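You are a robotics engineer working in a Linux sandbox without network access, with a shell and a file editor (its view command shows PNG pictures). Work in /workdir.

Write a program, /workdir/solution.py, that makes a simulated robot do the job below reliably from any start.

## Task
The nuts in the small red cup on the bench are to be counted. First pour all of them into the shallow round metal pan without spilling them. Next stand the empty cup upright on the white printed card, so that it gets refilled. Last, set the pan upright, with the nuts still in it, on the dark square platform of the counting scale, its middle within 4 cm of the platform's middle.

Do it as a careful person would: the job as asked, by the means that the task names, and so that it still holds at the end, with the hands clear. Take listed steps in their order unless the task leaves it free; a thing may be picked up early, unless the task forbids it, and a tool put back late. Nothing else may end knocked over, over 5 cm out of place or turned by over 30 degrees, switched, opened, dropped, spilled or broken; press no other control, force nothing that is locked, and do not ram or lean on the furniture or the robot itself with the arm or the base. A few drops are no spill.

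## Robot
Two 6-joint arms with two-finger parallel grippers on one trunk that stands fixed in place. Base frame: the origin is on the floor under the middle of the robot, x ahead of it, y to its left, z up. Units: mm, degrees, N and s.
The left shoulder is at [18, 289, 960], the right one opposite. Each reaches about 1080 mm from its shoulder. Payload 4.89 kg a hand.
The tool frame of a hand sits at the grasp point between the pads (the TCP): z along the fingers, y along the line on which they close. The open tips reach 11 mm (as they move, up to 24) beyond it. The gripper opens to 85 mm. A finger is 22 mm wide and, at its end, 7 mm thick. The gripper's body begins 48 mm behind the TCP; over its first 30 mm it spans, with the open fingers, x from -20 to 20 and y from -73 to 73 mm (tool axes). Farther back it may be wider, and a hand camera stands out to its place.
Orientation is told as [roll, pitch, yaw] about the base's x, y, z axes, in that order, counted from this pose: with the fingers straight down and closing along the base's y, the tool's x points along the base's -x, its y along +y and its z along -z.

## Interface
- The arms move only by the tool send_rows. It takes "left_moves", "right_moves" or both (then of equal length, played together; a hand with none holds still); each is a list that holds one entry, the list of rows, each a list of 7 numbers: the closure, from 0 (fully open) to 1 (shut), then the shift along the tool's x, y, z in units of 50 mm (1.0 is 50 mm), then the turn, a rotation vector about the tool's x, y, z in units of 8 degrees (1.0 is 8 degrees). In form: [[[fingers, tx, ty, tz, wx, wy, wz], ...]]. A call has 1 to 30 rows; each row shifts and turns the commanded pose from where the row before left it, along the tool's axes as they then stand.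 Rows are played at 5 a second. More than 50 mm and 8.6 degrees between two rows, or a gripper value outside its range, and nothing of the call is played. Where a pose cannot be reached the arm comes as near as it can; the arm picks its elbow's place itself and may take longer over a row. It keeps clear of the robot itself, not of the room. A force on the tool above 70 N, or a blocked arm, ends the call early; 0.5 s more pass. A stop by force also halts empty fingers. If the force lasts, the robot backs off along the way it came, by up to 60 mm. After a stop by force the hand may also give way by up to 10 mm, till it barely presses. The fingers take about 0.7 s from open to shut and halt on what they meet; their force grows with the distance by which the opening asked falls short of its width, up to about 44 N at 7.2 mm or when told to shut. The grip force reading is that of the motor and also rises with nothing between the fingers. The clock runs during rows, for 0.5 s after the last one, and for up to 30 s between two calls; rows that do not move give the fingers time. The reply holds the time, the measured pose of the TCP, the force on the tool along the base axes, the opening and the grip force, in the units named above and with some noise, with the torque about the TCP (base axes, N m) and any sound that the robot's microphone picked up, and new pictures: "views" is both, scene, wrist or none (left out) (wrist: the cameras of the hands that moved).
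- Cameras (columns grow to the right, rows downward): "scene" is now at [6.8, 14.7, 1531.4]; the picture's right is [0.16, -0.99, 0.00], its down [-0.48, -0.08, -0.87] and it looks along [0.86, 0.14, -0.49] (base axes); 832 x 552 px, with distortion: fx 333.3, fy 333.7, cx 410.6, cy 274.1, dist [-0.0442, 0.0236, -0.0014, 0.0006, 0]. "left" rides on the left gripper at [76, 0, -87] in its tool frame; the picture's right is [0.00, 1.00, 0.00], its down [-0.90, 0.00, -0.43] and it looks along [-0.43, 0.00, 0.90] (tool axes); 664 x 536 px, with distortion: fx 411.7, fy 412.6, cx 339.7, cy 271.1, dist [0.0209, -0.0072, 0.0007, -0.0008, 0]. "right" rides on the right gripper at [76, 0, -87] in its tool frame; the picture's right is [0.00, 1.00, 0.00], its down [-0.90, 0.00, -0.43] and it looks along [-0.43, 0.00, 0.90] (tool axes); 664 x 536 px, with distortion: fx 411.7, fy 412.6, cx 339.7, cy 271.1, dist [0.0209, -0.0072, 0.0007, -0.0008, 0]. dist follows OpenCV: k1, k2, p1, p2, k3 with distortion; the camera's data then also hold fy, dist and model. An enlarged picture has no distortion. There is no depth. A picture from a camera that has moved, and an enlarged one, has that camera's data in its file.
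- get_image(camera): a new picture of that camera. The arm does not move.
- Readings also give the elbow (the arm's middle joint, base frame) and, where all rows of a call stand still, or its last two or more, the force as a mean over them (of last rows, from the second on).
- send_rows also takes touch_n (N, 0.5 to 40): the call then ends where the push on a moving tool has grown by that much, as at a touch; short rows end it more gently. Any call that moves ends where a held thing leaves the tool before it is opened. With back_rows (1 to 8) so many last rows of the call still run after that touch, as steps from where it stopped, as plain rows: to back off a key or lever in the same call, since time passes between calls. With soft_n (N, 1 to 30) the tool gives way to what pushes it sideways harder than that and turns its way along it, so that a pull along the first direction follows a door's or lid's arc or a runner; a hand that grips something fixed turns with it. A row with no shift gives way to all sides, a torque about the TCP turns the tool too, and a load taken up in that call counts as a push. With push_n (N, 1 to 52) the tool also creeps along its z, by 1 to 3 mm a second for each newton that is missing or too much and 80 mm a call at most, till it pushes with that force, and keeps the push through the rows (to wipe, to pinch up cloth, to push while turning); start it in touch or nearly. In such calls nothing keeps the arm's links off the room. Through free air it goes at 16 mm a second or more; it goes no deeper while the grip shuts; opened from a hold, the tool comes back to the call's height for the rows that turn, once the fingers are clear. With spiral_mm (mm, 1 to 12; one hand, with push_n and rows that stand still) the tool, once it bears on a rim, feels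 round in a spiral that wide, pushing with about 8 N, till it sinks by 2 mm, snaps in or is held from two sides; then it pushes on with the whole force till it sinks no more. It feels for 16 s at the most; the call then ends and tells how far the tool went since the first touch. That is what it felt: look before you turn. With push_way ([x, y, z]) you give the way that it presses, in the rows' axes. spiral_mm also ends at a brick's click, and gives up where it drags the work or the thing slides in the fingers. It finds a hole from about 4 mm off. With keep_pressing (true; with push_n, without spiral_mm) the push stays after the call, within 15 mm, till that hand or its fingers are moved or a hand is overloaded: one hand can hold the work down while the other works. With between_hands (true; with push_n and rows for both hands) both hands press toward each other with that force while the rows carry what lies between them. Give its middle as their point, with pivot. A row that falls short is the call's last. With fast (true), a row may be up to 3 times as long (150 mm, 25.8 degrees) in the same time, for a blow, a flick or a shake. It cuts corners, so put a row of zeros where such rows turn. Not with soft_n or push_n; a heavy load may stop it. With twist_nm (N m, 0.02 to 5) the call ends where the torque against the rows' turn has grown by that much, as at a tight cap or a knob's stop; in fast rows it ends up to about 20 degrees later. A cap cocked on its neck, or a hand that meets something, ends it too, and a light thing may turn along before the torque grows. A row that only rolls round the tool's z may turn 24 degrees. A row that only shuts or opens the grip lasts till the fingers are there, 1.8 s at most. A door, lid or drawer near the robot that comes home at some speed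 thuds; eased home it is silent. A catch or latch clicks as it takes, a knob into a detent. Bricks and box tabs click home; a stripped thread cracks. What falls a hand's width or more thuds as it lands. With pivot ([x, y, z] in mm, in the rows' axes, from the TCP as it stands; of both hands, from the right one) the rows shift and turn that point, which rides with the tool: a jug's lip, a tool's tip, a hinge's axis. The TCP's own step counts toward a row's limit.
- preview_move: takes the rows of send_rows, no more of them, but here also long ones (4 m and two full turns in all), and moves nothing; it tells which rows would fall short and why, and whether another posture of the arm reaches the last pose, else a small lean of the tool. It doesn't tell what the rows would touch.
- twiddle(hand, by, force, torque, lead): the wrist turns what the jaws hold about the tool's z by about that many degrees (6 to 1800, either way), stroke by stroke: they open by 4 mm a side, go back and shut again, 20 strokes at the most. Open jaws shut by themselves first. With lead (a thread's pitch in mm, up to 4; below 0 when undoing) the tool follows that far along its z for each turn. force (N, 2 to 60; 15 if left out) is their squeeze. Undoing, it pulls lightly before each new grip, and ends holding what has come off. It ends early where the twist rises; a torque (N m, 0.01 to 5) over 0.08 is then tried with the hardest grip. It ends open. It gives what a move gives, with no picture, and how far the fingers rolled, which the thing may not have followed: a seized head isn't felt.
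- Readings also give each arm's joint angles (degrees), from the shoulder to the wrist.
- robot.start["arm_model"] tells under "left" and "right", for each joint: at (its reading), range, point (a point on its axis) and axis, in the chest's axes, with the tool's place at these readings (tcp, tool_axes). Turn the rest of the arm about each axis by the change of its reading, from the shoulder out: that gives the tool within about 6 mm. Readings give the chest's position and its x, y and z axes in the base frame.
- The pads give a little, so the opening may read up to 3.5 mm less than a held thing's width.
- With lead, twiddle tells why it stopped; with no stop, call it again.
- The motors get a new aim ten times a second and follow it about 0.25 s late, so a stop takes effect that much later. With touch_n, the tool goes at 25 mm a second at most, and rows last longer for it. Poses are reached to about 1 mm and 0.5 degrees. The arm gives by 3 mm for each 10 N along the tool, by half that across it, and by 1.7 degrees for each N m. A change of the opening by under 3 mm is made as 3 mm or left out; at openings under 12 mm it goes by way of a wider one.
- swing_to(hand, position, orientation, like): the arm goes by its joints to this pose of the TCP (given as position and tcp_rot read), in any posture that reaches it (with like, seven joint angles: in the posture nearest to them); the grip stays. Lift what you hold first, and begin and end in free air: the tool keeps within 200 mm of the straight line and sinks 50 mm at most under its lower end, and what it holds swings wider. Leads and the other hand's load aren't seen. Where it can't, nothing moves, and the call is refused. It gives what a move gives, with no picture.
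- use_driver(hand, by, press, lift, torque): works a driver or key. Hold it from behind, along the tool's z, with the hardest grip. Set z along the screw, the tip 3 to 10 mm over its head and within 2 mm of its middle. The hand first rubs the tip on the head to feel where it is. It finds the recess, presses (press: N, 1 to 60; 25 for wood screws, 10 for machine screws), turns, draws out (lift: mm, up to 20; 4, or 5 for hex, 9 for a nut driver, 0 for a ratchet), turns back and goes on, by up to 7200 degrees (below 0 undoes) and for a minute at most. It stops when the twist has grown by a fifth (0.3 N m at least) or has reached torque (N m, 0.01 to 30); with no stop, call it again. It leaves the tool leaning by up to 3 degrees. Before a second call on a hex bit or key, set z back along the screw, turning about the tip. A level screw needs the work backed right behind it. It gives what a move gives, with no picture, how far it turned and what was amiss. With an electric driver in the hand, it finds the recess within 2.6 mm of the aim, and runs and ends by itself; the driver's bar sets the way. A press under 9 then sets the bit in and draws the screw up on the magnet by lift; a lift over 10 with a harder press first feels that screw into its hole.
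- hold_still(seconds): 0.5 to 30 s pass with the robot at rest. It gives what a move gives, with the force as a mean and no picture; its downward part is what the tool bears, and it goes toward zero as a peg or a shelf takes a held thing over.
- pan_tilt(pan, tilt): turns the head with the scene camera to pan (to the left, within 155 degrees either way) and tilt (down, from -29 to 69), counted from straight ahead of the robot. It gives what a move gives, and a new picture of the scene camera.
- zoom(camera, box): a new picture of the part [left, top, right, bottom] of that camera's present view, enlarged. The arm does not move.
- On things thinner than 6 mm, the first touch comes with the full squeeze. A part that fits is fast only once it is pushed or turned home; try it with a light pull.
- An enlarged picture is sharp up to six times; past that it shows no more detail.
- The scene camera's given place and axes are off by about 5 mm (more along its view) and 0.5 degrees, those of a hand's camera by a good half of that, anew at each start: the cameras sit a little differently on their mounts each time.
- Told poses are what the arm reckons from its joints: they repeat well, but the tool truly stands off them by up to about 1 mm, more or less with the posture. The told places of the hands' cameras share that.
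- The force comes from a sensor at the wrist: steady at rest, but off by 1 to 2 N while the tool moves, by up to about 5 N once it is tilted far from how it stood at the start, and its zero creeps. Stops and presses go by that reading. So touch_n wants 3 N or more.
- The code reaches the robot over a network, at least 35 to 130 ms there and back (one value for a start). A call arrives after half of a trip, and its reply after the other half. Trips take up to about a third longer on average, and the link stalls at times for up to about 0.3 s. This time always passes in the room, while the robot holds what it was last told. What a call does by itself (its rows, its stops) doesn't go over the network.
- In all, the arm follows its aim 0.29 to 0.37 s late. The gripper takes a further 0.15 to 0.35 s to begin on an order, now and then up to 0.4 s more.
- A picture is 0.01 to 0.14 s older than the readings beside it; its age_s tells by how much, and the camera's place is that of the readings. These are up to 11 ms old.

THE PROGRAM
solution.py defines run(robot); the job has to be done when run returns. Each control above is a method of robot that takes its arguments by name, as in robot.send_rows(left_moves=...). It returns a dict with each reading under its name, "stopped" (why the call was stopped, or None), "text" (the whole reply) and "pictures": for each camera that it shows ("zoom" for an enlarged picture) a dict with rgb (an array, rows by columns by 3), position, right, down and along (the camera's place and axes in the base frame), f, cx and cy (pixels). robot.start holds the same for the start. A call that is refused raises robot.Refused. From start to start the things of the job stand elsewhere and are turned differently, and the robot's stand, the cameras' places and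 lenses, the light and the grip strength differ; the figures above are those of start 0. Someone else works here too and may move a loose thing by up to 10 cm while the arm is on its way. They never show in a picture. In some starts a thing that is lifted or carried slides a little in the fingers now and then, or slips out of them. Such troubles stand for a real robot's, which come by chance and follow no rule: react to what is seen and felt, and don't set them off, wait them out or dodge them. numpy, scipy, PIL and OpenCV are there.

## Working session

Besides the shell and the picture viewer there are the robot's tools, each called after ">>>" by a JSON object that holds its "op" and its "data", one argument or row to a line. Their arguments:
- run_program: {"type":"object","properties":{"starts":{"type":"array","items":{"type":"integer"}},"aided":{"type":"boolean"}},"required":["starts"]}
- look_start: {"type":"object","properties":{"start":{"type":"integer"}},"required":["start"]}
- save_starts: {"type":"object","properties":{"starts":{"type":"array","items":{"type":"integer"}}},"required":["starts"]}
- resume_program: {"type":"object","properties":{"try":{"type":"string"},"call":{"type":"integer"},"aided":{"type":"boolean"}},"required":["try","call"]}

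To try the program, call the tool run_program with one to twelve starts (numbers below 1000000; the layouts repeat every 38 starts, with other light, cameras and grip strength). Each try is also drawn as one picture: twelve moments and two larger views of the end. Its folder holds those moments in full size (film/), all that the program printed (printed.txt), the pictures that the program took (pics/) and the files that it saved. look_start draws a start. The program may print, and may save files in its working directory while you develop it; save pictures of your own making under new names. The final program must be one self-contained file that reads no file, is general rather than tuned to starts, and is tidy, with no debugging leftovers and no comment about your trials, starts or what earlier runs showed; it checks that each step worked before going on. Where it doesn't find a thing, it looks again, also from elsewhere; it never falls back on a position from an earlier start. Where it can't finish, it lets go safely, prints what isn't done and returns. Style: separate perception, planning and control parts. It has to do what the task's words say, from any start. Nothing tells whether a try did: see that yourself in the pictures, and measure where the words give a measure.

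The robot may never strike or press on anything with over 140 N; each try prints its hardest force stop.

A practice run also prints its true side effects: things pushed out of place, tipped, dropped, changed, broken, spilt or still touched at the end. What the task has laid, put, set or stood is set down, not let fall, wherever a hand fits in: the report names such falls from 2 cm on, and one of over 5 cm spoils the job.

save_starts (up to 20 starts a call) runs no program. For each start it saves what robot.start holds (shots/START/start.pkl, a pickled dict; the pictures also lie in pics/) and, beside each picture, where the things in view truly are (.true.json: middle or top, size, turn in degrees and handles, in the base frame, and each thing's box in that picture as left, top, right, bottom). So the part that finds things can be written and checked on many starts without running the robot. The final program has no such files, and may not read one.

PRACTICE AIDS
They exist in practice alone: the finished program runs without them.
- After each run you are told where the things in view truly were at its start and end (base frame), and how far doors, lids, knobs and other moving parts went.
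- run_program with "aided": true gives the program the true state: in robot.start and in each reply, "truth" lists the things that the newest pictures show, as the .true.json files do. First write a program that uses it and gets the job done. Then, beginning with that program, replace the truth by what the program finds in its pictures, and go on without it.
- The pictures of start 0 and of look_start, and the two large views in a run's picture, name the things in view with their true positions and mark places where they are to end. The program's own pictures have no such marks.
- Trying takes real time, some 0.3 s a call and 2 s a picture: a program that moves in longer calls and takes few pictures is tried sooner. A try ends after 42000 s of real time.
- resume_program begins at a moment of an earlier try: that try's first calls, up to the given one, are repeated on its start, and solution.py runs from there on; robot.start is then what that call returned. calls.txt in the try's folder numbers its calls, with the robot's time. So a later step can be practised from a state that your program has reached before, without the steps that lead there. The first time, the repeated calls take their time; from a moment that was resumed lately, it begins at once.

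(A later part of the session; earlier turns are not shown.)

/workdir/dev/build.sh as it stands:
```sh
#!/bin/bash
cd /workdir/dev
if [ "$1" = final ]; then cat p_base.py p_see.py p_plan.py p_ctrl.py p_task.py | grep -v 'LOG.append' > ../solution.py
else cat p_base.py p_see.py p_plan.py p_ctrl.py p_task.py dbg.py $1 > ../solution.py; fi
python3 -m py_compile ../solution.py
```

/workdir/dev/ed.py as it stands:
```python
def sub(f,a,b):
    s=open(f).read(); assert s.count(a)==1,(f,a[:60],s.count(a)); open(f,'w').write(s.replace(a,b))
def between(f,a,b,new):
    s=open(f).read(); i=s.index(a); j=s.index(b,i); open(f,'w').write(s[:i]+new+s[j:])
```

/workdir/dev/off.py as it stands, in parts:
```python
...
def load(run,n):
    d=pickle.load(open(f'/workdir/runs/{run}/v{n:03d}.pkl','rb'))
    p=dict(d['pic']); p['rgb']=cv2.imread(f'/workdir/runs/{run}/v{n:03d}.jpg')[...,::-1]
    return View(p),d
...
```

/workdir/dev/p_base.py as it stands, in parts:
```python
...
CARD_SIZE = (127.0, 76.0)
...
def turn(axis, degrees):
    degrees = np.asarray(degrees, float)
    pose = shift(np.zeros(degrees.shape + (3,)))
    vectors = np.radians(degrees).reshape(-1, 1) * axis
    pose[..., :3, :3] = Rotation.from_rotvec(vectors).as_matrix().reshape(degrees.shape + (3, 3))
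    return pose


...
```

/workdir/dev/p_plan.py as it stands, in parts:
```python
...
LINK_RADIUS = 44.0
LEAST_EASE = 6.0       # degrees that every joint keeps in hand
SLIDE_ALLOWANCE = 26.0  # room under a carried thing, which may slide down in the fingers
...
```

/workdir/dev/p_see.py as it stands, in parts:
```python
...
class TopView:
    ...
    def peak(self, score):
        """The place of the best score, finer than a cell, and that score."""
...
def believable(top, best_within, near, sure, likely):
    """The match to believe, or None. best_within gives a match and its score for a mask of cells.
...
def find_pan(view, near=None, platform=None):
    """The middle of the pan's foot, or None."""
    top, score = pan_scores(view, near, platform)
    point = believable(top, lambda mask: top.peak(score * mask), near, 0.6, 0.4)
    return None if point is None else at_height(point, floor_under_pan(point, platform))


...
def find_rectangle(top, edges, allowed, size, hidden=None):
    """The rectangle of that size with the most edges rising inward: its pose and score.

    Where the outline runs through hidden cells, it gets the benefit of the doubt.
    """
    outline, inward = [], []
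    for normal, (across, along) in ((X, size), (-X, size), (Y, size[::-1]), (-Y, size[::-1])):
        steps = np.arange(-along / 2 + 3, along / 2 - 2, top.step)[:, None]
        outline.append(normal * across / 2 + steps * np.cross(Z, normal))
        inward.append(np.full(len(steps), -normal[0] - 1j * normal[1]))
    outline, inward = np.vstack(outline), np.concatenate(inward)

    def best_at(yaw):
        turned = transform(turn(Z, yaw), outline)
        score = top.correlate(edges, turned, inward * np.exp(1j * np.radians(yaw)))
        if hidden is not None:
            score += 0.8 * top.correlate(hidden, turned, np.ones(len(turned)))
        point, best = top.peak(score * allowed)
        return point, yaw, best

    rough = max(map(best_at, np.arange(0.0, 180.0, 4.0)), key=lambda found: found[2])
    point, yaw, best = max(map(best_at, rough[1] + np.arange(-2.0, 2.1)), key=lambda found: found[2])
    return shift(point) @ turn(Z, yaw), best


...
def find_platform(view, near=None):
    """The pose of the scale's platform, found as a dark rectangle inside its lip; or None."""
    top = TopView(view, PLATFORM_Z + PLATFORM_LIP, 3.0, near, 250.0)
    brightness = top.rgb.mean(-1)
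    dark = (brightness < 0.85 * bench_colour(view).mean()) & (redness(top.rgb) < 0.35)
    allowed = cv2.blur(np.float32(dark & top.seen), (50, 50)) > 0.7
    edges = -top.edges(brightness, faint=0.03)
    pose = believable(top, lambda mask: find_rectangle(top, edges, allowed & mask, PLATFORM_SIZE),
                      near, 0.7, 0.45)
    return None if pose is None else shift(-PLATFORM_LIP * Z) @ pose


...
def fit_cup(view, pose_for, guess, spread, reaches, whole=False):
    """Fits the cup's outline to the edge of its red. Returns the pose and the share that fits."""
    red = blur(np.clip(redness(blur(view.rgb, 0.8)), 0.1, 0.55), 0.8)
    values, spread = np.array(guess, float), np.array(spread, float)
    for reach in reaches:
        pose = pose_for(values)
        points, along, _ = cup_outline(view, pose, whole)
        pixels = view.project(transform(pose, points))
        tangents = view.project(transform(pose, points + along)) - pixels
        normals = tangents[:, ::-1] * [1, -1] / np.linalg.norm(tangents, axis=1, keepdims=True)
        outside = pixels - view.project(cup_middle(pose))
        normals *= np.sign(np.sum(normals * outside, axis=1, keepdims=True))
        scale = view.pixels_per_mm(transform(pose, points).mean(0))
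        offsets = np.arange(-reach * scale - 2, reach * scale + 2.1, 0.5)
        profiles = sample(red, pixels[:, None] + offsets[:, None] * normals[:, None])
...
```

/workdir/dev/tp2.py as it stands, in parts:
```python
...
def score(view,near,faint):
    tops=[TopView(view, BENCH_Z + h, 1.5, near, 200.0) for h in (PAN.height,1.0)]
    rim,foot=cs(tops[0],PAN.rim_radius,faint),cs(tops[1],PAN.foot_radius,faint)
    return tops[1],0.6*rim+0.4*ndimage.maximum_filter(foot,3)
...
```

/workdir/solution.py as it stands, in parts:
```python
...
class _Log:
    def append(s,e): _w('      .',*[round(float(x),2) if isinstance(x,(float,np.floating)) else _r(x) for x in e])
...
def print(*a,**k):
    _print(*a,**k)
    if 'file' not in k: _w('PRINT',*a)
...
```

>>> {"op": "resume_program", "data": {
  "try": "017_start19",
  "call": 57,
  "aided": true
}}

```text
start 19: the program ran to its end; ended at 261 s after 92 calls; force stops 0; side effects: none; picture: runs/019_start19/film.png
truly, at the start (base frame, mm): nut cup middle [684.0, 8.0, 898.0], turned 3.0 degrees; soil pan middle [734.0, 197.0, 885.0], turned -92.0 degrees; test card middle [790.0, -249.0, 861.0], turned -163.0 degrees; counting scale pan top top [920.0, -30.0, 932.0], turned -90.0 degrees
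truly, at the end (base frame, mm): nut cup middle [795.0, -245.0, 900.0], turned -107.0 degrees; soil pan middle [915.0, -29.0, 957.0], turned -95.0 degrees; test card middle [790.0, -249.0, 861.0], turned -163.0 degrees; counting scale pan top top [920.0, -30.0, 931.0], turned -90.0 degrees
truly, parts that move: counting scale tare key slides from 0 (shut) to 3 (open) mm: -0 at the start, -0 to -0 on the way, -0 at the end; label printer print key slides from 0 (shut) to 3 (open) mm: -0 at the start, -0 to -0 on the way, -0 at the end; label printer lid turns from 0 (shut) to 100 (open) degrees: -0 at the start, -0 to -0 on the way, -0 at the end; reflow oven start key slides from 0 (shut) to 3 (open) mm: -0 at the start, -0 to -0 on the way, -0 at the end; counting scale switch turns from 0 (shut) to 24 (open) degrees: -0 at the start, -0 to 0.3 on the way, 0.1 at the end; counting scale pan slides from -1 (shut) to 7 (open) mm: 0 at the start, 0 to 0.5 on the way, 0.5 at the end
Done: the nuts are in the pan, the cup is on the card, the pan is on the scale.
```

```bash
cd /workdir; dev/build.sh final; wc -l solution.py; grep -n -E "LOG|DBG|pickle|open\(|truth|FAKE" solution.py; awk 'length>100{print FILENAME": "FNR": "length": "$0}' solution.py; python3 - <<'E'
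import ast,re,collections
src=open('/workdir/solution.py').read(); t=ast.parse(src)
words=collections.Counter(re.findall(r'[A-Za-z_][A-Za-z_0-9]*',re.sub(r'""".*?"""','',re.sub(r'#.*','',src),flags=re.S)))
defs=set()
for n in ast.walk(t):
    if isinstance(n,(ast.FunctionDef,ast.ClassDef)): defs.add(n.name)
    if isinstance(n,ast.Name) and isinstance(n.ctx,ast.Store): defs.add(n.id)
    if isinstance(n,ast.Attribute) and isinstance(n.ctx,ast.Store): defs.add(n.attr)
    if isinstance(n,ast.alias): defs.add(n.asname or n.name)
print('used once:',[d for d in defs if words[d]<2])
for f in ast.walk(t):
    if isinstance(f,ast.FunctionDef):
        st={n.id for n in ast.walk(f) if isinstance(n,ast.Name) and isinstance(n.ctx,ast.Store)}|{a.arg for a in f.args.args}
        ld={n.id for n in ast.walk(f) if isinstance(n,ast.Name) and isinstance(n.ctx,ast.Load)}
        u=st-ld-{'_','self','cls'}
        if u: print(f.name,u)
import builtins
g=set(dir(builtins))|defs|{a.arg for f in ast.walk(t) if isinstance(f,(ast.FunctionDef,ast.Lambda)) for a in f.args.args+([f.args.kwarg] if f.args.kwarg else [])}|{h.name for h in ast.walk(t) if isinstance(h,ast.ExceptHandler)}
print('undefined',{n.id for n in ast.walk(t) if isinstance(n,ast.Name)}-g)
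E
```

```text
1804 solution.py
solution.py: 204: 101:         """Joint angles, and points along the forearm and the wrist. Out of reach, the elbow is 0."""
solution.py: 346: 101:         for axis, (before, here, after) in enumerate((score[i - 1:i + 2, j], score[i, j - 1:j + 2])):
solution.py: 430: 101:     point, yaw, best = max(map(best_at, rough[1] + np.arange(-2.0, 2.1)), key=lambda found: found[2])
solution.py: 462: 102:     return believable(top, lambda mask: find_rectangle(top, edges, allowed & mask, CARD_SIZE, hidden),
solution.py: 584: 101:         fits.append(fit_cup(view, pose_for, max(guesses, key=contrast), (30, 20, 5, 4), (5, 3, 1.5)))
solution.py: 768: 101:     """Spheres of the hand and of what it holds. A grasp is the tool's pose in the vessel's frame."""
solution.py: 948: 102:     LIP_SETBACK = 30.0          # the nuts leave with some speed, so the lip stays short of the middle
used once: []
undefined set()
```

```bash
cd /workdir/dev; python3 - <<'E'
from ed import *
sub('p_base.py','"""Joint angles, and points along the forearm and the wrist. Out of reach, the elbow is 0."""','"""Joint angles, and points along forearm and wrist. Out of reach, the elbow reads 0."""')
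sub('p_see.py','''        for axis, (before, here, after) in enumerate((score[i - 1:i + 2, j], score[i, j - 1:j + 2])):
''','''        slices = score[i - 1:i + 2, j], score[i, j - 1:j + 2]
        for axis, (before, here, after) in enumerate(slices):
''')
sub('p_see.py','''    rough = max(map(best_at, np.arange(0.0, 180.0, 4.0)), key=lambda found: found[2])
    point, yaw, best = max(map(best_at, rough[1] + np.arange(-2.0, 2.1)), key=lambda found: found[2])
''','''    _, yaw, _ = max(map(best_at, np.arange(0.0, 180.0, 4.0)), key=lambda found: found[2])
    point, yaw, best = max(map(best_at, yaw + np.arange(-2.0, 2.1)), key=lambda found: found[2])
''')
sub('p_see.py','''    return believable(top, lambda mask: find_rectangle(top, edges, allowed & mask, CARD_SIZE, hidden),
                      near, 0.8, 0.35 if cup is None else 0.6)
''','''    return believable(
        top, lambda mask: find_rectangle(top, edges, allowed & mask, CARD_SIZE, hidden),
        near, sure=0.8, likely=0.35 if cup is None else 0.6)
''')
sub('p_see.py','''                      near, 0.7, 0.45)''','''                      near, sure=0.7, likely=0.45)''')
sub('p_see.py','''lambda mask: top.peak(score * mask), near, 0.6, 0.4)''','''lambda mask: top.peak(score * mask), near, sure=0.6, likely=0.4)''')
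sub('p_see.py','''        fits.append(fit_cup(view, pose_for, max(guesses, key=contrast), (30, 20, 5, 4), (5, 3, 1.5)))
''','''        guess = max(guesses, key=contrast)
        fits.append(fit_cup(view, pose_for, guess, (30, 20, 5, 4), (5, 3, 1.5)))
''')
sub('p_see.py','''    """Fits the cup's outline to the edge of its red. Returns the pose and the share that fits."""
''','''    """Fits the cup's outline to the edge of its red. Returns the pose and the share that fits.

    pose_for makes a pose of some values, which lie within about spread of the guess. The edge is
    sought within each of the reaches in turn.
    """
''')
sub('p_plan.py','''"""Spheres of the hand and of what it holds. A grasp is the tool's pose in the vessel's frame."""''','''"""Spheres of the hand and its load. A grasp is the tool's pose in the vessel's frame."""''')
sub('p_plan.py','''    LIP_SETBACK = 30.0          # the nuts leave with some speed, so the lip stays short of the middle''','''    LIP_SETBACK = 30.0      # the nuts leave with some speed, so the lip stays short of the middle''')
sub('p_plan.py','''LEAST_EASE = 6.0       # degrees''','''LEAST_EASE = 6.0        # degrees''')
E
./build.sh final; cd ..; awk 'length>100{print FILENAME": "FNR": "length": "$0}' solution.py; sed -n '/^# The job/,$p' solution.py | sed -n 1,135p
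```

```text
# The job
# =================================================================================================

class Job:
    LEFT_REST = shift([430.0, 430.0, 1250.0]) @ FINGERS_DOWN
    RIGHT_ASIDE = shift([430.0, -430.0, 1250.0]) @ FINGERS_DOWN
    RIGHT_REST = shift([560.0, -440.0, 1130.0]) @ turn(Z, 25) @ side_grasp(30, 0)
    TRIES = 5

    def __init__(self, robot):
        left = Kinematics(robot.start, "left", flipped=False)
        self.pan_mover, self.cup_mover = PanMover(left), CupMover(left)
        self.pourer = PourPlanner(Kinematics(robot.start, "right", flipped=True))
        self.righter = CupRighter(Kinematics(robot.start, "right", flipped=False))
        self.link = Link(robot)
        self.left = Arm(self.link, "left", self.pan_mover)
        self.right = Arm(self.link, "right", self.pourer)
        self.world = None
        self.cup = self.card = self.platform = None     # their poses, as last seen
        self.last_seen = {}     # where each thing's middle was last known to be
        self.bad_headings = []  # from which the left hand could not get hold of its vessel
        self.poured = False

    def run(self):
        steps = [("find the things", self.survey),
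                 ("pour the nuts into the pan", self.pour_nuts),
                 ("stand the cup on the card", self.stand_cup_on_card),
                 ("set the pan on the scale", self.set_pan_on_scale),
                 ("leave it all in place, with the hands clear", self.finish)]
        for number, (name, step) in enumerate(steps):
            if not self.persist(name, step):
                print("Not done:", "; ".join(name for name, _ in steps[number:]))
                return
        print("Done: the nuts are in the pan, the cup is on the card, the pan is on the scale.")

    def persist(self, name, step):
        """Does a step. After any trouble the hands are freed, and it begins anew by looking."""
        for _ in range(self.TRIES):
            try:
                step()
                return True
            except (Trouble, ArithmeticError, LookupError, ValueError, cv2.error) as trouble:
                print(f"Trying to {name}: {trouble}.")
                self.free_hands()
        return False

    # ---- Looking --------------------------------------------------------------------------------

    def survey(self):
        """Finds the four things with the head, measures them with the hands, and maps the rest."""
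        self.left.move([self.LEFT_REST], Arm.BRISK)
        if not self.right.flipped:
            self.right.move([self.RIGHT_ASIDE], Arm.BRISK)
        overview = self.link.look_over_bench()
        self.right.swing(self.pourer, self.RIGHT_REST)
        rough = {name: self.spot(name, overview) for name in ("cup", "pan", "card", "platform")}
        for name, place in rough.items():
            if place is None:
                self.search(name)

        views = [overview]
        for name, azimuths in (("cup", (-30, -45, -60)), ("platform", (-35, -25, -50)),
                               ("pan", (-60, -45, -30))):
            views.append(self.watch(self.last_seen[name], azimuths))
            if self.spot(name, views[-1]) is None:
                self.search(name)
        if rough["platform"] is not None:
            overview.position += self.last_seen["platform"] - rough["platform"]
        views.append(self.right.look())
        if self.spot("card", views[-1]) is None:
            self.spot("card", overview)

        things = [self.last_seen["cup"] + CUP.surface(), self.last_seen["pan"] + PAN.surface(),
                  transform(self.card, box_corners(CARD_SIZE, 0.0)),
                  transform(self.platform, np.vstack([
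                      box_corners(PLATFORM_SIZE, PLATFORM_LIP),
                      box_corners(SCALE_SIZE, SCALE_HEIGHT) + (BENCH_Z - PLATFORM_Z) * Z]))]
        known = [things] + [things + finger_outlines(view, arm.camera) for view, arm in
                            zip(views[1:], [self.left] * 3 + [self.right])]
        self.world = replace(World.from_relief(*bench_relief(views, known, self.platform)),
                             cup=self.last_seen["cup"], pan=self.last_seen["pan"])

    def spot(self, name, view, anywhere=False):
        """Looks for a thing in the view and notes where it is. Returns its middle, or None."""
        finder = {"cup": find_cup,
                  "pan": partial(find_pan, platform=self.platform),
                  "card": partial(find_card, cup=self.world and self.world.cup),
                  "platform": find_platform}[name]
        found = finder(view, None if anywhere else self.last_seen.get(name))
        if found is None:
            return None
        if name != "pan":
            setattr(self, name, found)
            found = at_height(cup_middle(found), BENCH_Z) if name == "cup" else place_of(found)
        self.note(name, found)
        return found

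    def note(self, name, place):
        self.last_seen[name] = place
        if self.world is not None and name in ("cup", "pan"):
            self.world = replace(self.world, **{name: place})

    @property
    def cup_has_fallen(self):
        return tilt_of(self.cup) > 45

    def watch(self, target, azimuths=(-60, -70, -50, -40)):
        """Brings the left hand's camera to bear on the target, and takes a picture."""
        arm = self.left
        pose = viewpoint(arm.kinematics, arm.camera, target, azimuths)
        if np.linalg.norm(place_of(pose) - place_of(arm.pose)) > 30:
            self.travel(arm, pose)
        if arm.grasp is None and arm.width < FULL_OPENING - 10:
            arm.set_opening(FULL_OPENING)
        return arm.look()

    def locate(self, name):
        """Where the thing is now. The left hand ends up watching it."""
        if self.spot(name, self.watch(self.last_seen[name])) is None:
            self.search(name)
            self.spot(name, self.watch(self.last_seen[name]))
        return self.last_seen[name]

    def search(self, name):
        """Looks for a thing from other sides, with the left hand and with the head."""
        self.rest(self.right)
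        if name in self.last_seen:
            if self.spot(name, self.watch(self.last_seen[name], (-20, -35, -50))) is not None:
                return
        self.rest(self.left)
        views = chain((self.link.look_over_bench(pan) for pan in (0.0, -20.0, 20.0)),
                      (self.watch(np.array([740.0, y, BENCH_Z]), (-30, -50, -70))
                       for y in (300.0, 50.0, -200.0, -350.0)))
        if all(self.spot(name, view, anywhere=True) is None for view in views):
            raise Trouble(f"the {name} is nowhere in sight")
```

>>> {"op": "run_program", "data": {
  "starts": [200,201,202,203,204,205,206,207,208,209,210,211]
}}

```text
start 200: the program ran to its end; ended at 158 s after 91 calls; force stops 0; side effects: none; picture: runs/020_start200/film.png
truly, at the start (base frame, mm): nut cup middle [643.0, 48.0, 898.0], turned 173.0 degrees; soil pan middle [723.0, 193.0, 885.0], turned -81.0 degrees; test card middle [656.0, -254.0, 861.0], turned 125.0 degrees; counting scale pan top top [870.0, -30.0, 932.0], turned -90.0 degrees; label printer print key middle [839.0, 337.0, 910.0], slid to -0.0 (shut 0.0, open 3.0)
truly, at the end (base frame, mm): nut cup middle [658.0, -250.0, 900.0], turned 143.0 degrees; soil pan middle [859.0, -27.0, 957.0], turned -83.0 degrees; test card middle [656.0, -254.0, 861.0], turned 125.0 degrees; counting scale pan top top [870.0, -30.0, 931.0], turned -90.0 degrees; counting scale switch middle [743.0, -125.0, 896.0], turned to -0.0 degrees (shut 0.0, open 24.0)
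truly, parts that move: label printer print key slides from 0 (shut) to 3 (open) mm: -0 at the start, -0 to -0 on the way, -0 at the end; counting scale switch turns from 0 (shut) to 24 (open) degrees: -0 at the start, -0 to -0 on the way, -0 at the end; counting scale pan slides from -1 (shut) to 7 (open) mm: 0 at the start, 0 to 0.5 on the way, 0.5 at the end; counting scale tare key slides from 0 (shut) to 3 (open) mm: -0 at the start, -0 to -0 on the way, -0 at the end; label printer lid turns from 0 (shut) to 100 (open) degrees: -0 at the start, -0 to -0 on the way, -0 at the end; reflow oven start key slides from 0 (shut) to 3 (open) mm: -0 at the start, -0 to -0 on the way, -0 at the end
Done: the nuts are in the pan, the cup is on the card, the pan is on the scale.

start 201: the program ran to its end; ended at 164 s after 99 calls; force stops 0; side effects: none; picture: runs/020_start201/film.png
truly, at the start (base frame, mm): nut cup middle [690.0, -135.0, 898.0], turned 22.0 degrees; soil pan middle [666.0, 268.0, 885.0], turned 162.0 degrees; test card middle [792.0, -278.0, 861.0], turned 97.0 degrees; counting scale pan top top [870.0, -30.0, 932.0], turned -90.0 degrees; counting scale switch middle [743.0, -125.0, 896.0], turned to -0.0 degrees (shut 0.0, open 24.0); counting scale tare key middle [744.0, -80.0, 900.0], slid to -0.0 (shut 0.0, open 3.0)
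truly, at the end (base frame, mm): nut cup middle [795.0, -273.0, 900.0], turned 20.0 degrees; soil pan middle [863.0, -21.0, 957.0], turned 160.0 degrees; test card middle [792.0, -278.0, 861.0], turned 97.0 degrees; counting scale pan top top [870.0, -30.0, 931.0], turned -90.0 degrees; counting scale switch middle [743.0, -125.0, 896.0], turned to -0.0 degrees (shut 0.0, open 24.0)
truly, parts that move: counting scale switch turns from 0 (shut) to 24 (open) degrees: -0 at the start, -0 to -0 on the way, -0 at the end; counting scale tare key slides from 0 (shut) to 3 (open) mm: -0 at the start, -0 to -0 on the way, -0 at the end; counting scale pan slides from -1 (shut) to 7 (open) mm: 0 at the start, 0 to 0.5 on the way, 0.5 at the end; label printer print key slides from 0 (shut) to 3 (open) mm: -0 at the start, -0 to -0 on the way, -0 at the end; reflow oven start key slides from 0 (shut) to 3 (open) mm: -0 at the start, -0 to -0 on the way, -0 at the end; label printer lid turns from 0 (shut) to 100 (open) degrees: -0 at the start, -0 to -0 on the way, -0 at the end
Trying to stand the cup on the card: the hand has no room to stand the cup on the card.
Done: the nuts are in the pan, the cup is on the card, the pan is on the scale.

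start 202: the program ran to its end; ended at 189 s after 113 calls; force stops 0; side effects: none; picture: runs/020_start202/film.png
truly, at the start (base frame, mm): nut cup middle [768.0, 148.0, 898.0], turned 1.0 degrees; soil pan middle [663.0, 276.0, 885.0], turned 176.0 degrees; test card middle [699.0, -304.0, 861.0], turned -61.0 degrees; counting scale pan top top [870.0, -30.0, 932.0], turned -90.0 degrees; counting scale switch middle [743.0, -125.0, 896.0], turned to -0.0 degrees (shut 0.0, open 24.0); counting scale tare key middle [744.0, -80.0, 900.0], slid to -0.0 (shut 0.0, open 3.0)
truly, at the end (base frame, mm): nut cup middle [700.0, -304.0, 900.0], turned -3.0 degrees; soil pan middle [866.0, -30.0, 957.0], turned 174.0 degrees; test card middle [699.0, -304.0, 861.0], turned -61.0 degrees; counting scale pan top top [870.0, -30.0, 932.0], turned -90.0 degrees; counting scale switch middle [743.0, -125.0, 896.0], turned to -0.0 degrees (shut 0.0, open 24.0)
truly, parts that move: counting scale switch turns from 0 (shut) to 24 (open) degrees: -0 at the start, -0 to -0 on the way, -0 at the end; counting scale tare key slides from 0 (shut) to 3 (open) mm: -0 at the start, -0 to -0 on the way, -0 at the end; label printer print key slides from 0 (shut) to 3 (open) mm: -0 at the start, -0 to -0 on the way, -0 at the end; label printer lid turns from 0 (shut) to 100 (open) degrees: -0 at the start, -0 to -0 on the way, -0 at the end; counting scale pan slides from -1 (shut) to 7 (open) mm: 0 at the start, 0 to 0.5 on the way, 0.5 at the end; reflow oven start key slides from 0 (shut) to 3 (open) mm: -0 at the start, -0 to -0 on the way, -0 at the end
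Done: the nuts are in the pan, the cup is on the card, the pan is on the scale.

start 203: the program ran to its end; ended at 157 s after 91 calls; force stops 0; side effects: none; picture: runs/020_start203/film.png
truly, at the start (base frame, mm): nut cup middle [621.0, -179.0, 898.0], turned -102.0 degrees; soil pan middle [692.0, 168.0, 885.0], turned 5.0 degrees; test card middle [638.0, -372.0, 861.0], turned -89.0 degrees; counting scale pan top top [820.0, -80.0, 932.0], turned -90.0 degrees
truly, at the end (base frame, mm): nut cup middle [637.0, -373.0, 900.0], turned -122.0 degrees; soil pan middle [816.0, -78.0, 957.0], turned 3.0 degrees; test card middle [638.0, -372.0, 861.0], turned -89.0 degrees; counting scale pan top top [820.0, -80.0, 931.0], turned -90.0 degrees; counting scale switch middle [693.0, -175.0, 896.0], turned to -0.0 degrees (shut 0.0, open 24.0); counting scale tare key middle [694.0, -130.0, 900.0], slid to -0.0 (shut 0.0, open 3.0); pasted circuit board middle [640.0, 490.0, 868.0], turned -85.0 degrees; parts tray middle [910.0, -350.0, 880.0], turned -88.0 degrees
truly, parts that move: counting scale switch turns from 0 (shut) to 24 (open) degrees: -0 at the start, -0 to -0 on the way, -0 at the end; counting scale tare key slides from 0 (shut) to 3 (open) mm: -0 at the start, -0 to -0 on the way, -0 at the end; counting scale pan slides from -1 (shut) to 7 (open) mm: 0 at the start, 0 to 0.5 on the way, 0.5 at the end; label printer print key slides from 0 (shut) to 3 (open) mm: -0 at the start, -0 to -0 on the way, -0 at the end; label printer lid turns from 0 (shut) to 100 (open) degrees: -0 at the start, -0 to -0 on the way, -0 at the end; reflow oven start key slides from 0 (shut) to 3 (open) mm: -0 at the start,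 -0 to -0 on the way, -0 at the end; reflow oven profile dial turns from 0 (shut) to 90 (open) degrees: 0 at the start, 0 to 0 on the way, 0 at the end
Done: the nuts are in the pan, the cup is on the card, the pan is on the scale.

start 204: the program ran to its end; ended at 155 s after 93 calls; force stops 0; side effects: none; picture: runs/020_start204/film.png
truly, at the start (base frame, mm): nut cup middle [695.0, -39.0, 898.0], turned -115.0 degrees; soil pan middle [736.0, 249.0, 885.0], turned 5.0 degrees; test card middle [724.0, -360.0, 861.0], turned 174.0 degrees; counting scale pan top top [920.0, -30.0, 932.0], turned -90.0 degrees
truly, at the end (base frame, mm): nut cup middle [725.0, -360.0, 900.0], turned -124.0 degrees; soil pan middle [925.0, -24.0, 957.0], turned 4.0 degrees; test card middle [724.0, -360.0, 861.0], turned 174.0 degrees; counting scale pan top top [920.0, -30.0, 931.0], turned -90.0 degrees
truly, parts that move: counting scale tare key slides from 0 (shut) to 3 (open) mm: -0 at the start, -0 to -0 on the way, -0 at the end; counting scale switch turns from 0 (shut) to 24 (open) degrees: -0 at the start, -0 to -0 on the way, -0 at the end; counting scale pan slides from -1 (shut) to 7 (open) mm: 0 at the start, 0 to 0.5 on the way, 0.5 at the end; label printer print key slides from 0 (shut) to 3 (open) mm: -0 at the start, -0 to -0 on the way, -0 at the end; reflow oven start key slides from 0 (shut) to 3 (open) mm: -0 at the start, -0 to -0 on the way, -0 at the end; label printer lid turns from 0 (shut) to 100 (open) degrees: -0 at the start, -0 to -0 on the way, -0 at the end
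Trying to set the pan on the scale: the left hand did not get where it was sent.
Done: the nuts are in the pan, the cup is on the card, the pan is on the scale.

start 205: the program ran to its end; ended at 155 s after 93 calls; force stops 0; side effects: none; picture: runs/020_start205/film.png
truly, at the start (base frame, mm): nut cup middle [637.0, 1.0, 898.0], turned -170.0 degrees; soil pan middle [678.0, 276.0, 885.0], turned 172.0 degrees; test card middle [773.0, -248.0, 861.0], turned -128.0 degrees; counting scale pan top top [870.0, -30.0, 932.0], turned -90.0 degrees
truly, at the end (base frame, mm): nut cup middle [769.0, -244.0, 900.0], turned -166.0 degrees; soil pan middle [869.0, -26.0, 957.0], turned 171.0 degrees; test card middle [773.0, -248.0, 861.0], turned -128.0 degrees; counting scale pan top top [870.0, -30.0, 931.0], turned -90.0 degrees; counting scale switch middle [743.0, -125.0, 896.0], turned to -0.0 degrees (shut 0.0, open 24.0)
truly, parts that move: counting scale switch turns from 0 (shut) to 24 (open) degrees: -0 at the start, -0 to -0 on the way, -0 at the end; counting scale tare key slides from 0 (shut) to 3 (open) mm: -0 at the start, -0 to -0 on the way, -0 at the end; counting scale pan slides from -1 (shut) to 7 (open) mm: 0 at the start, 0 to 0.5 on the way, 0.5 at the end; reflow oven start key slides from 0 (shut) to 3 (open) mm: -0 at the start, -0 to -0 on the way, -0 at the end; label printer print key slides from 0 (shut) to 3 (open) mm: -0 at the start, -0 to -0 on the way, -0 at the end; label printer lid turns from 0 (shut) to 100 (open) degrees: -0 at the start, -0 to -0 on the way, -0 at the end; reflow oven profile dial turns from 0 (shut) to 90 (open) degrees: 0 at the start, 0 to 0 on the way, 0 at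 the end
Done: the nuts are in the pan, the cup is on the card, the pan is on the scale.

start 206: the program ran to its end; ended at 156 s after 93 calls; force stops 0; side effects: none; picture: runs/020_start206/film.png
truly, at the start (base frame, mm): nut cup middle [705.0, -102.0, 898.0], turned 13.0 degrees; soil pan middle [712.0, 263.0, 885.0], turned 3.0 degrees; test card middle [810.0, -283.0, 861.0], turned -10.0 degrees; counting scale pan top top [920.0, -30.0, 932.0], turned -90.0 degrees; counting scale switch middle [793.0, -125.0, 896.0], turned to -0.0 degrees (shut 0.0, open 24.0); counting scale tare key middle [794.0, -80.0, 900.0], slid to -0.0 (shut 0.0, open 3.0)
truly, at the end (base frame, mm): nut cup middle [810.0, -287.0, 900.0], turned 11.0 degrees; soil pan middle [911.0, -22.0, 957.0], turned 3.0 degrees; test card middle [810.0, -283.0, 861.0], turned -10.0 degrees; counting scale pan top top [920.0, -30.0, 931.0], turned -90.0 degrees
truly, parts that move: counting scale switch turns from 0 (shut) to 24 (open) degrees: -0 at the start, -0 to -0 on the way, -0 at the end; counting scale tare key slides from 0 (shut) to 3 (open) mm: -0 at the start, -0 to -0 on the way, -0 at the end; counting scale pan slides from -1 (shut) to 7 (open) mm: 0 at the start, 0 to 0.5 on the way, 0.5 at the end; label printer print key slides from 0 (shut) to 3 (open) mm: -0 at the start, -0 to -0 on the way, -0 at the end; reflow oven start key slides from 0 (shut) to 3 (open) mm: -0 at the start, -0 to -0 on the way, -0 at the end; label printer lid turns from 0 (shut) to 100 (open) degrees: -0 at the start, -0 to -0 on the way, -0 at the end
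Done: the nuts are in the pan, the cup is on the card, the pan is on the scale.

start 207: the program ran to its end; ended at 196 s after 119 calls; force stops 0; side effects: none; picture: runs/020_start207/film.png
truly, at the start (base frame, mm): nut cup middle [741.0, -123.0, 898.0], turned -78.0 degrees; soil pan middle [719.0, 348.0, 885.0], turned -6.0 degrees; test card middle [757.0, -360.0, 861.0], turned -151.0 degrees; counting scale pan top top [920.0, -30.0, 932.0], turned -90.0 degrees
truly, at the end (base frame, mm): nut cup middle [760.0, -358.0, 900.0], turned -73.0 degrees; soil pan middle [913.0, -26.0, 957.0], turned -5.0 degrees; test card middle [757.0, -360.0, 861.0], turned -151.0 degrees; counting scale pan top top [920.0, -30.0, 931.0], turned -90.0 degrees
truly, parts that move: counting scale tare key slides from 0 (shut) to 3 (open) mm: -0 at the start, -0 to -0 on the way, -0 at the end; counting scale switch turns from 0 (shut) to 24 (open) degrees: -0 at the start, -0 to -0 on the way, -0 at the end; counting scale pan slides from -1 (shut) to 7 (open) mm: 0 at the start, 0 to 0.5 on the way, 0.5 at the end; reflow oven start key slides from 0 (shut) to 3 (open) mm: -0 at the start, -0 to -0 on the way, -0 at the end; reflow oven profile dial turns from 0 (shut) to 90 (open) degrees: 0 at the start, 0 to 0 on the way, 0 at the end; label printer print key slides from 0 (shut) to 3 (open) mm: -0 at the start, -0 to -0 on the way, -0 at the end; label printer lid turns from 0 (shut) to 100 (open) degrees: -0 at the start, -0 to -0 on the way, -0 at the end; reflow oven drawer slides from 0 (shut) to 190 (open) mm: 0 at the start, 0 to 0 on the way, 0 at the end
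Done: the nuts are in the pan, the cup is on the card, the pan is on the scale.

start 208: the program ran to its end; ended at 301 s after 197 calls; force stops 0; side effects: none; picture: runs/020_start208/film.png
truly, at the start (base frame, mm): nut cup middle [682.0, -95.0, 898.0], turned -65.0 degrees; soil pan middle [858.0, 196.0, 885.0], turned 7.0 degrees; test card middle [804.0, -334.0, 861.0], turned -38.0 degrees; counting scale pan top top [870.0, -30.0, 932.0], turned -90.0 degrees; counting scale switch middle [743.0, -125.0, 896.0], turned to -0.0 degrees (shut 0.0, open 24.0); counting scale tare key middle [744.0, -80.0, 900.0], slid to -0.0 (shut 0.0, open 3.0)
truly, at the end (base frame, mm): nut cup middle [815.0, -333.0, 900.0], turned -70.0 degrees; soil pan middle [683.0, 171.0, 885.0], turned 11.0 degrees; test card middle [805.0, -336.0, 861.0], turned -38.0 degrees; counting scale pan top top [870.0, -30.0, 932.0], turned -90.0 degrees; counting scale switch middle [743.0, -125.0, 896.0], turned to -0.0 degrees (shut 0.0, open 24.0); counting scale tare key middle [744.0, -80.0, 900.0], slid to -0.0 (shut 0.0, open 3.0); parts tray middle [960.0, -300.0, 880.0], turned -88.0 degrees; counting scale pan middle [870.0, -30.0, 931.0], slid to 0.0 (shut -1.0, open 7.0); counting scale middle [870.0, -30.0, 890.0], turned -90.0 degrees
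truly, parts that move: counting scale switch turns from 0 (shut) to 24 (open) degrees: -0 at the start, -0 to -0 on the way, -0 at the end; counting scale tare key slides from 0 (shut) to 3 (open) mm: -0 at the start, -0 to -0 on the way, -0 at the end; counting scale pan slides from -1 (shut) to 7 (open) mm: 0 at the start, 0 to 0 on the way, 0 at the end; label printer lid turns from 0 (shut) to 100 (open) degrees: -0 at the start, -0 to -0 on the way, -0 at the end; label printer print key slides from 0 (shut) to 3 (open) mm: -0 at the start, -0 to -0 on the way, -0 at the end; reflow oven start key slides from 0 (shut) to 3 (open) mm: -0 at the start, -0 to -0 on the way, -0 at the end
Trying to stand the cup on the card: the hand has no room to stand the cup on the card.
Trying to stand the cup on the card: the hand has no room to stand the cup on the card.
Trying to stand the cup on the card: the hand has no room to stand the cup on the card.
Trying to stand the cup on the card: the hand has no room to stand the cup on the card.
Trying to stand the cup on the card: the hand has no room to stand the cup on the card.
Not done: stand the cup on the card; set the pan on the scale; leave it all in place, with the hands clear

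start 209: the program ran to its end; ended at 147 s after 90 calls; force stops 0; side effects: none; picture: runs/020_start209/film.png
truly, at the start (base frame, mm): nut cup middle [684.0, 8.0, 898.0], turned 3.0 degrees; soil pan middle [734.0, 197.0, 885.0], turned -92.0 degrees; test card middle [790.0, -249.0, 861.0], turned -163.0 degrees; counting scale pan top top [920.0, -30.0, 932.0], turned -90.0 degrees
truly, at the end (base frame, mm): nut cup middle [793.0, -248.0, 900.0], turned -11.0 degrees; soil pan middle [923.0, -26.0, 957.0], turned -93.0 degrees; test card middle [789.0, -249.0, 861.0], turned -163.0 degrees; counting scale pan top top [920.0, -30.0, 931.0], turned -90.0 degrees
truly, parts that move: counting scale tare key slides from 0 (shut) to 3 (open) mm: -0 at the start, -0 to -0 on the way, -0 at the end; counting scale pan slides from -1 (shut) to 7 (open) mm: 0 at the start, 0 to 0.5 on the way, 0.5 at the end; label printer print key slides from 0 (shut) to 3 (open) mm: -0 at the start, -0 to -0 on the way, -0 at the end; label printer lid turns from 0 (shut) to 100 (open) degrees: -0 at the start, -0 to -0 on the way, -0 at the end; reflow oven start key slides from 0 (shut) to 3 (open) mm: -0 at the start, -0 to -0 on the way, -0 at the end; counting scale switch turns from 0 (shut) to 24 (open) degrees: -0 at the start, -0 to -0 on the way, -0 at the end
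Done: the nuts are in the pan, the cup is on the card, the pan is on the scale.

start 210: the program ran to its end; ended at 190 s after 114 calls; force stops 0; side effects: none; picture: runs/020_start210/film.png
truly, at the start (base frame, mm): nut cup middle [649.0, 29.0, 898.0], turned 108.0 degrees; soil pan middle [666.0, 376.0, 885.0], turned 180.0 degrees; test card middle [667.0, -185.0, 861.0], turned -118.0 degrees; counting scale pan top top [870.0, -30.0, 932.0], turned -90.0 degrees
truly, at the end (base frame, mm): nut cup middle [668.0, -182.0, 900.0], turned 77.0 degrees; soil pan middle [865.0, -27.0, 957.0], turned -179.0 degrees; test card middle [667.0, -185.0, 861.0], turned -118.0 degrees; counting scale pan top top [870.0, -30.0, 931.0], turned -90.0 degrees; counting scale switch middle [743.0, -125.0, 896.0], turned to -0.0 degrees (shut 0.0, open 24.0)
truly, parts that move: counting scale switch turns from 0 (shut) to 24 (open) degrees: -0 at the start, -0 to -0 on the way, -0 at the end; counting scale tare key slides from 0 (shut) to 3 (open) mm: -0 at the start, -0 to -0 on the way, -0 at the end; counting scale pan slides from -1 (shut) to 7 (open) mm: 0 at the start, 0 to 0.5 on the way, 0.5 at the end; reflow oven start key slides from 0 (shut) to 3 (open) mm: -0 at the start, -0 to -0 on the way, -0 at the end; reflow oven profile dial turns from 0 (shut) to 90 (open) degrees: 0 at the start, 0 to 0 on the way, 0 at the end; label printer print key slides from 0 (shut) to 3 (open) mm: -0 at the start, -0 to -0 on the way, -0 at the end; label printer lid turns from 0 (shut) to 100 (open) degrees: -0 at the start, -0 to -0 on the way, -0 at the end; reflow oven drawer slides from 0 (shut) to 190 (open) mm: 0 at the start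, 0 to 0 on the way, 0 at the end
Done: the nuts are in the pan, the cup is on the card, the pan is on the scale.

start 211: the program ran to its end; ended at 153 s after 91 calls; force stops 0; side effects: none; picture: runs/020_start211/film.png
truly, at the start (base frame, mm): nut cup middle [706.0, 107.0, 898.0], turned -158.0 degrees; soil pan middle [722.0, 246.0, 885.0], turned -85.0 degrees; test card middle [750.0, -314.0, 861.0], turned 101.0 degrees; counting scale pan top top [920.0, -30.0, 932.0], turned -90.0 degrees
truly, at the end (base frame, mm): nut cup middle [749.0, -314.0, 900.0], turned 177.0 degrees; soil pan middle [915.0, -24.0, 957.0], turned -85.0 degrees; test card middle [750.0, -314.0, 861.0], turned 101.0 degrees; counting scale pan top top [920.0, -30.0, 931.0], turned -90.0 degrees
truly, parts that move: counting scale pan slides from -1 (shut) to 7 (open) mm: 0 at the start, 0 to 0.5 on the way, 0.5 at the end; counting scale tare key slides from 0 (shut) to 3 (open) mm: -0 at the start, -0 to -0 on the way, -0 at the end; counting scale switch turns from 0 (shut) to 24 (open) degrees: -0 at the start, -0 to -0 on the way, -0 at the end; label printer print key slides from 0 (shut) to 3 (open) mm: -0 at the start, -0 to -0 on the way, -0 at the end; reflow oven start key slides from 0 (shut) to 3 (open) mm: -0 at the start, -0 to -0 on the way, -0 at the end; label printer lid turns from 0 (shut) to 100 (open) degrees: -0 at the start, -0 to -0 on the way, -0 at the end
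Done: the nuts are in the pan, the cup is on the card, the pan is on the scale.
```

```bash
cd /workdir; cp solution.py dev/final_v1.py; dev/build.sh; ls runs/020_start208 runs/020_start208/pics | head -30
```

```text
runs/020_start208:
calls.txt
film
film.png
pics
printed.txt
solution.py

runs/020_start208/pics:
000_left.json
000_left.png
000_right.json
000_right.png
000_scene.json
000_scene.png
003_scene.json
003_scene.png
004_zoom.json
004_zoom.png
008_left.json
008_left.png
010_left.json
010_left.png
013_left.json
013_left.png
014_right.json
014_right.png
015_left.json
015_left.png
020_left.json
```

>>> {"op": "run_program", "data": {
  "starts": [208,201,204],
  "aided": true
}}

```text
start 208: the program ran to its end; ended at 295 s after 189 calls; force stops 0; side effects: none; picture: runs/021_start208/film.png
truly, at the start (base frame, mm): nut cup middle [682.0, -95.0, 898.0], turned -65.0 degrees; soil pan middle [858.0, 196.0, 885.0], turned 7.0 degrees; test card middle [804.0, -334.0, 861.0], turned -38.0 degrees; counting scale pan top top [870.0, -30.0, 932.0], turned -90.0 degrees; counting scale switch middle [743.0, -125.0, 896.0], turned to -0.0 degrees (shut 0.0, open 24.0); counting scale tare key middle [744.0, -80.0, 900.0], slid to -0.0 (shut 0.0, open 3.0)
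truly, at the end (base frame, mm): nut cup middle [813.0, -333.0, 900.0], turned -72.0 degrees; soil pan middle [675.0, 172.0, 885.0], turned 6.0 degrees; test card middle [805.0, -334.0, 861.0], turned -38.0 degrees; counting scale pan top top [870.0, -30.0, 932.0], turned -90.0 degrees; counting scale switch middle [743.0, -125.0, 896.0], turned to -0.0 degrees (shut 0.0, open 24.0); counting scale tare key middle [744.0, -80.0, 900.0], slid to -0.0 (shut 0.0, open 3.0); parts tray middle [960.0, -300.0, 880.0], turned -88.0 degrees; counting scale pan middle [870.0, -30.0, 931.0], slid to 0.0 (shut -1.0, open 7.0); counting scale middle [870.0, -30.0, 890.0], turned -90.0 degrees
truly, parts that move: counting scale switch turns from 0 (shut) to 24 (open) degrees: -0 at the start, -0 to -0 on the way, -0 at the end; counting scale tare key slides from 0 (shut) to 3 (open) mm: -0 at the start, -0 to -0 on the way, -0 at the end; counting scale pan slides from -1 (shut) to 7 (open) mm: 0 at the start, 0 to 0 on the way, 0 at the end; label printer lid turns from 0 (shut) to 100 (open) degrees: -0 at the start, -0 to -0 on the way, -0 at the end; label printer print key slides from 0 (shut) to 3 (open) mm: -0 at the start, -0 to -0 on the way, -0 at the end; reflow oven start key slides from 0 (shut) to 3 (open) mm: -0 at the start, -0 to -0 on the way, -0 at the end
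Trying to stand the cup on the card: the hand has no room to stand the cup on the card.
Trying to stand the cup on the card: the hand has no room to stand the cup on the card.
Trying to stand the cup on the card: the hand has no room to stand the cup on the card.
Trying to stand the cup on the card: the hand has no room to stand the cup on the card.
Trying to stand the cup on the card: the hand has no room to stand the cup on the card.
Not done: stand the cup on the card; set the pan on the scale; leave it all in place, with the hands clear

start 201: the program ran to its end; ended at 165 s after 99 calls; force stops 0; side effects: none; picture: runs/021_start201/film.png
truly, at the start (base frame, mm): nut cup middle [690.0, -135.0, 898.0], turned 22.0 degrees; soil pan middle [666.0, 268.0, 885.0], turned 162.0 degrees; test card middle [792.0, -278.0, 861.0], turned 97.0 degrees; counting scale pan top top [870.0, -30.0, 932.0], turned -90.0 degrees; counting scale switch middle [743.0, -125.0, 896.0], turned to -0.0 degrees (shut 0.0, open 24.0); counting scale tare key middle [744.0, -80.0, 900.0], slid to -0.0 (shut 0.0, open 3.0)
truly, at the end (base frame, mm): nut cup middle [794.0, -274.0, 900.0], turned 19.0 degrees; soil pan middle [863.0, -23.0, 957.0], turned 157.0 degrees; test card middle [793.0, -278.0, 861.0], turned 97.0 degrees; counting scale pan top top [870.0, -30.0, 931.0], turned -90.0 degrees; counting scale switch middle [743.0, -125.0, 896.0], turned to -0.0 degrees (shut 0.0, open 24.0)
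truly, parts that move: counting scale switch turns from 0 (shut) to 24 (open) degrees: -0 at the start, -0 to -0 on the way, -0 at the end; counting scale tare key slides from 0 (shut) to 3 (open) mm: -0 at the start, -0 to -0 on the way, -0 at the end; counting scale pan slides from -1 (shut) to 7 (open) mm: 0 at the start, 0 to 0.5 on the way, 0.5 at the end; label printer print key slides from 0 (shut) to 3 (open) mm: -0 at the start, -0 to -0 on the way, -0 at the end; reflow oven start key slides from 0 (shut) to 3 (open) mm: -0 at the start, -0 to -0 on the way, -0 at the end; label printer lid turns from 0 (shut) to 100 (open) degrees: -0 at the start, -0 to -0 on the way, -0 at the end
Trying to stand the cup on the card: the hand has no room to stand the cup on the card.
Done: the nuts are in the pan, the cup is on the card, the pan is on the scale.

start 204: the program ran to its end; ended at 148 s after 93 calls; force stops 0; side effects: none; picture: runs/021_start204/film.png
truly, at the start (base frame, mm): nut cup middle [695.0, -39.0, 898.0], turned -115.0 degrees; soil pan middle [736.0, 249.0, 885.0], turned 5.0 degrees; test card middle [724.0, -360.0, 861.0], turned 174.0 degrees; counting scale pan top top [920.0, -30.0, 932.0], turned -90.0 degrees
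truly, at the end (base frame, mm): nut cup middle [724.0, -360.0, 900.0], turned -124.0 degrees; soil pan middle [919.0, -26.0, 957.0], turned 4.0 degrees; test card middle [724.0, -360.0, 861.0], turned 174.0 degrees; counting scale pan top top [920.0, -30.0, 931.0], turned -90.0 degrees
truly, parts that move: counting scale tare key slides from 0 (shut) to 3 (open) mm: -0 at the start, -0 to -0 on the way, -0 at the end; counting scale switch turns from 0 (shut) to 24 (open) degrees: -0 at the start, -0 to -0 on the way, -0 at the end; counting scale pan slides from -1 (shut) to 7 (open) mm: 0 at the start, 0 to 0.5 on the way, 0.5 at the end; label printer print key slides from 0 (shut) to 3 (open) mm: -0 at the start, -0 to -0 on the way, -0 at the end; reflow oven start key slides from 0 (shut) to 3 (open) mm: -0 at the start, -0 to -0 on the way, -0 at the end; label printer lid turns from 0 (shut) to 100 (open) degrees: -0 at the start, -0 to -0 on the way, -0 at the end
Done: the nuts are in the pan, the cup is on the card, the pan is on the scale.
```

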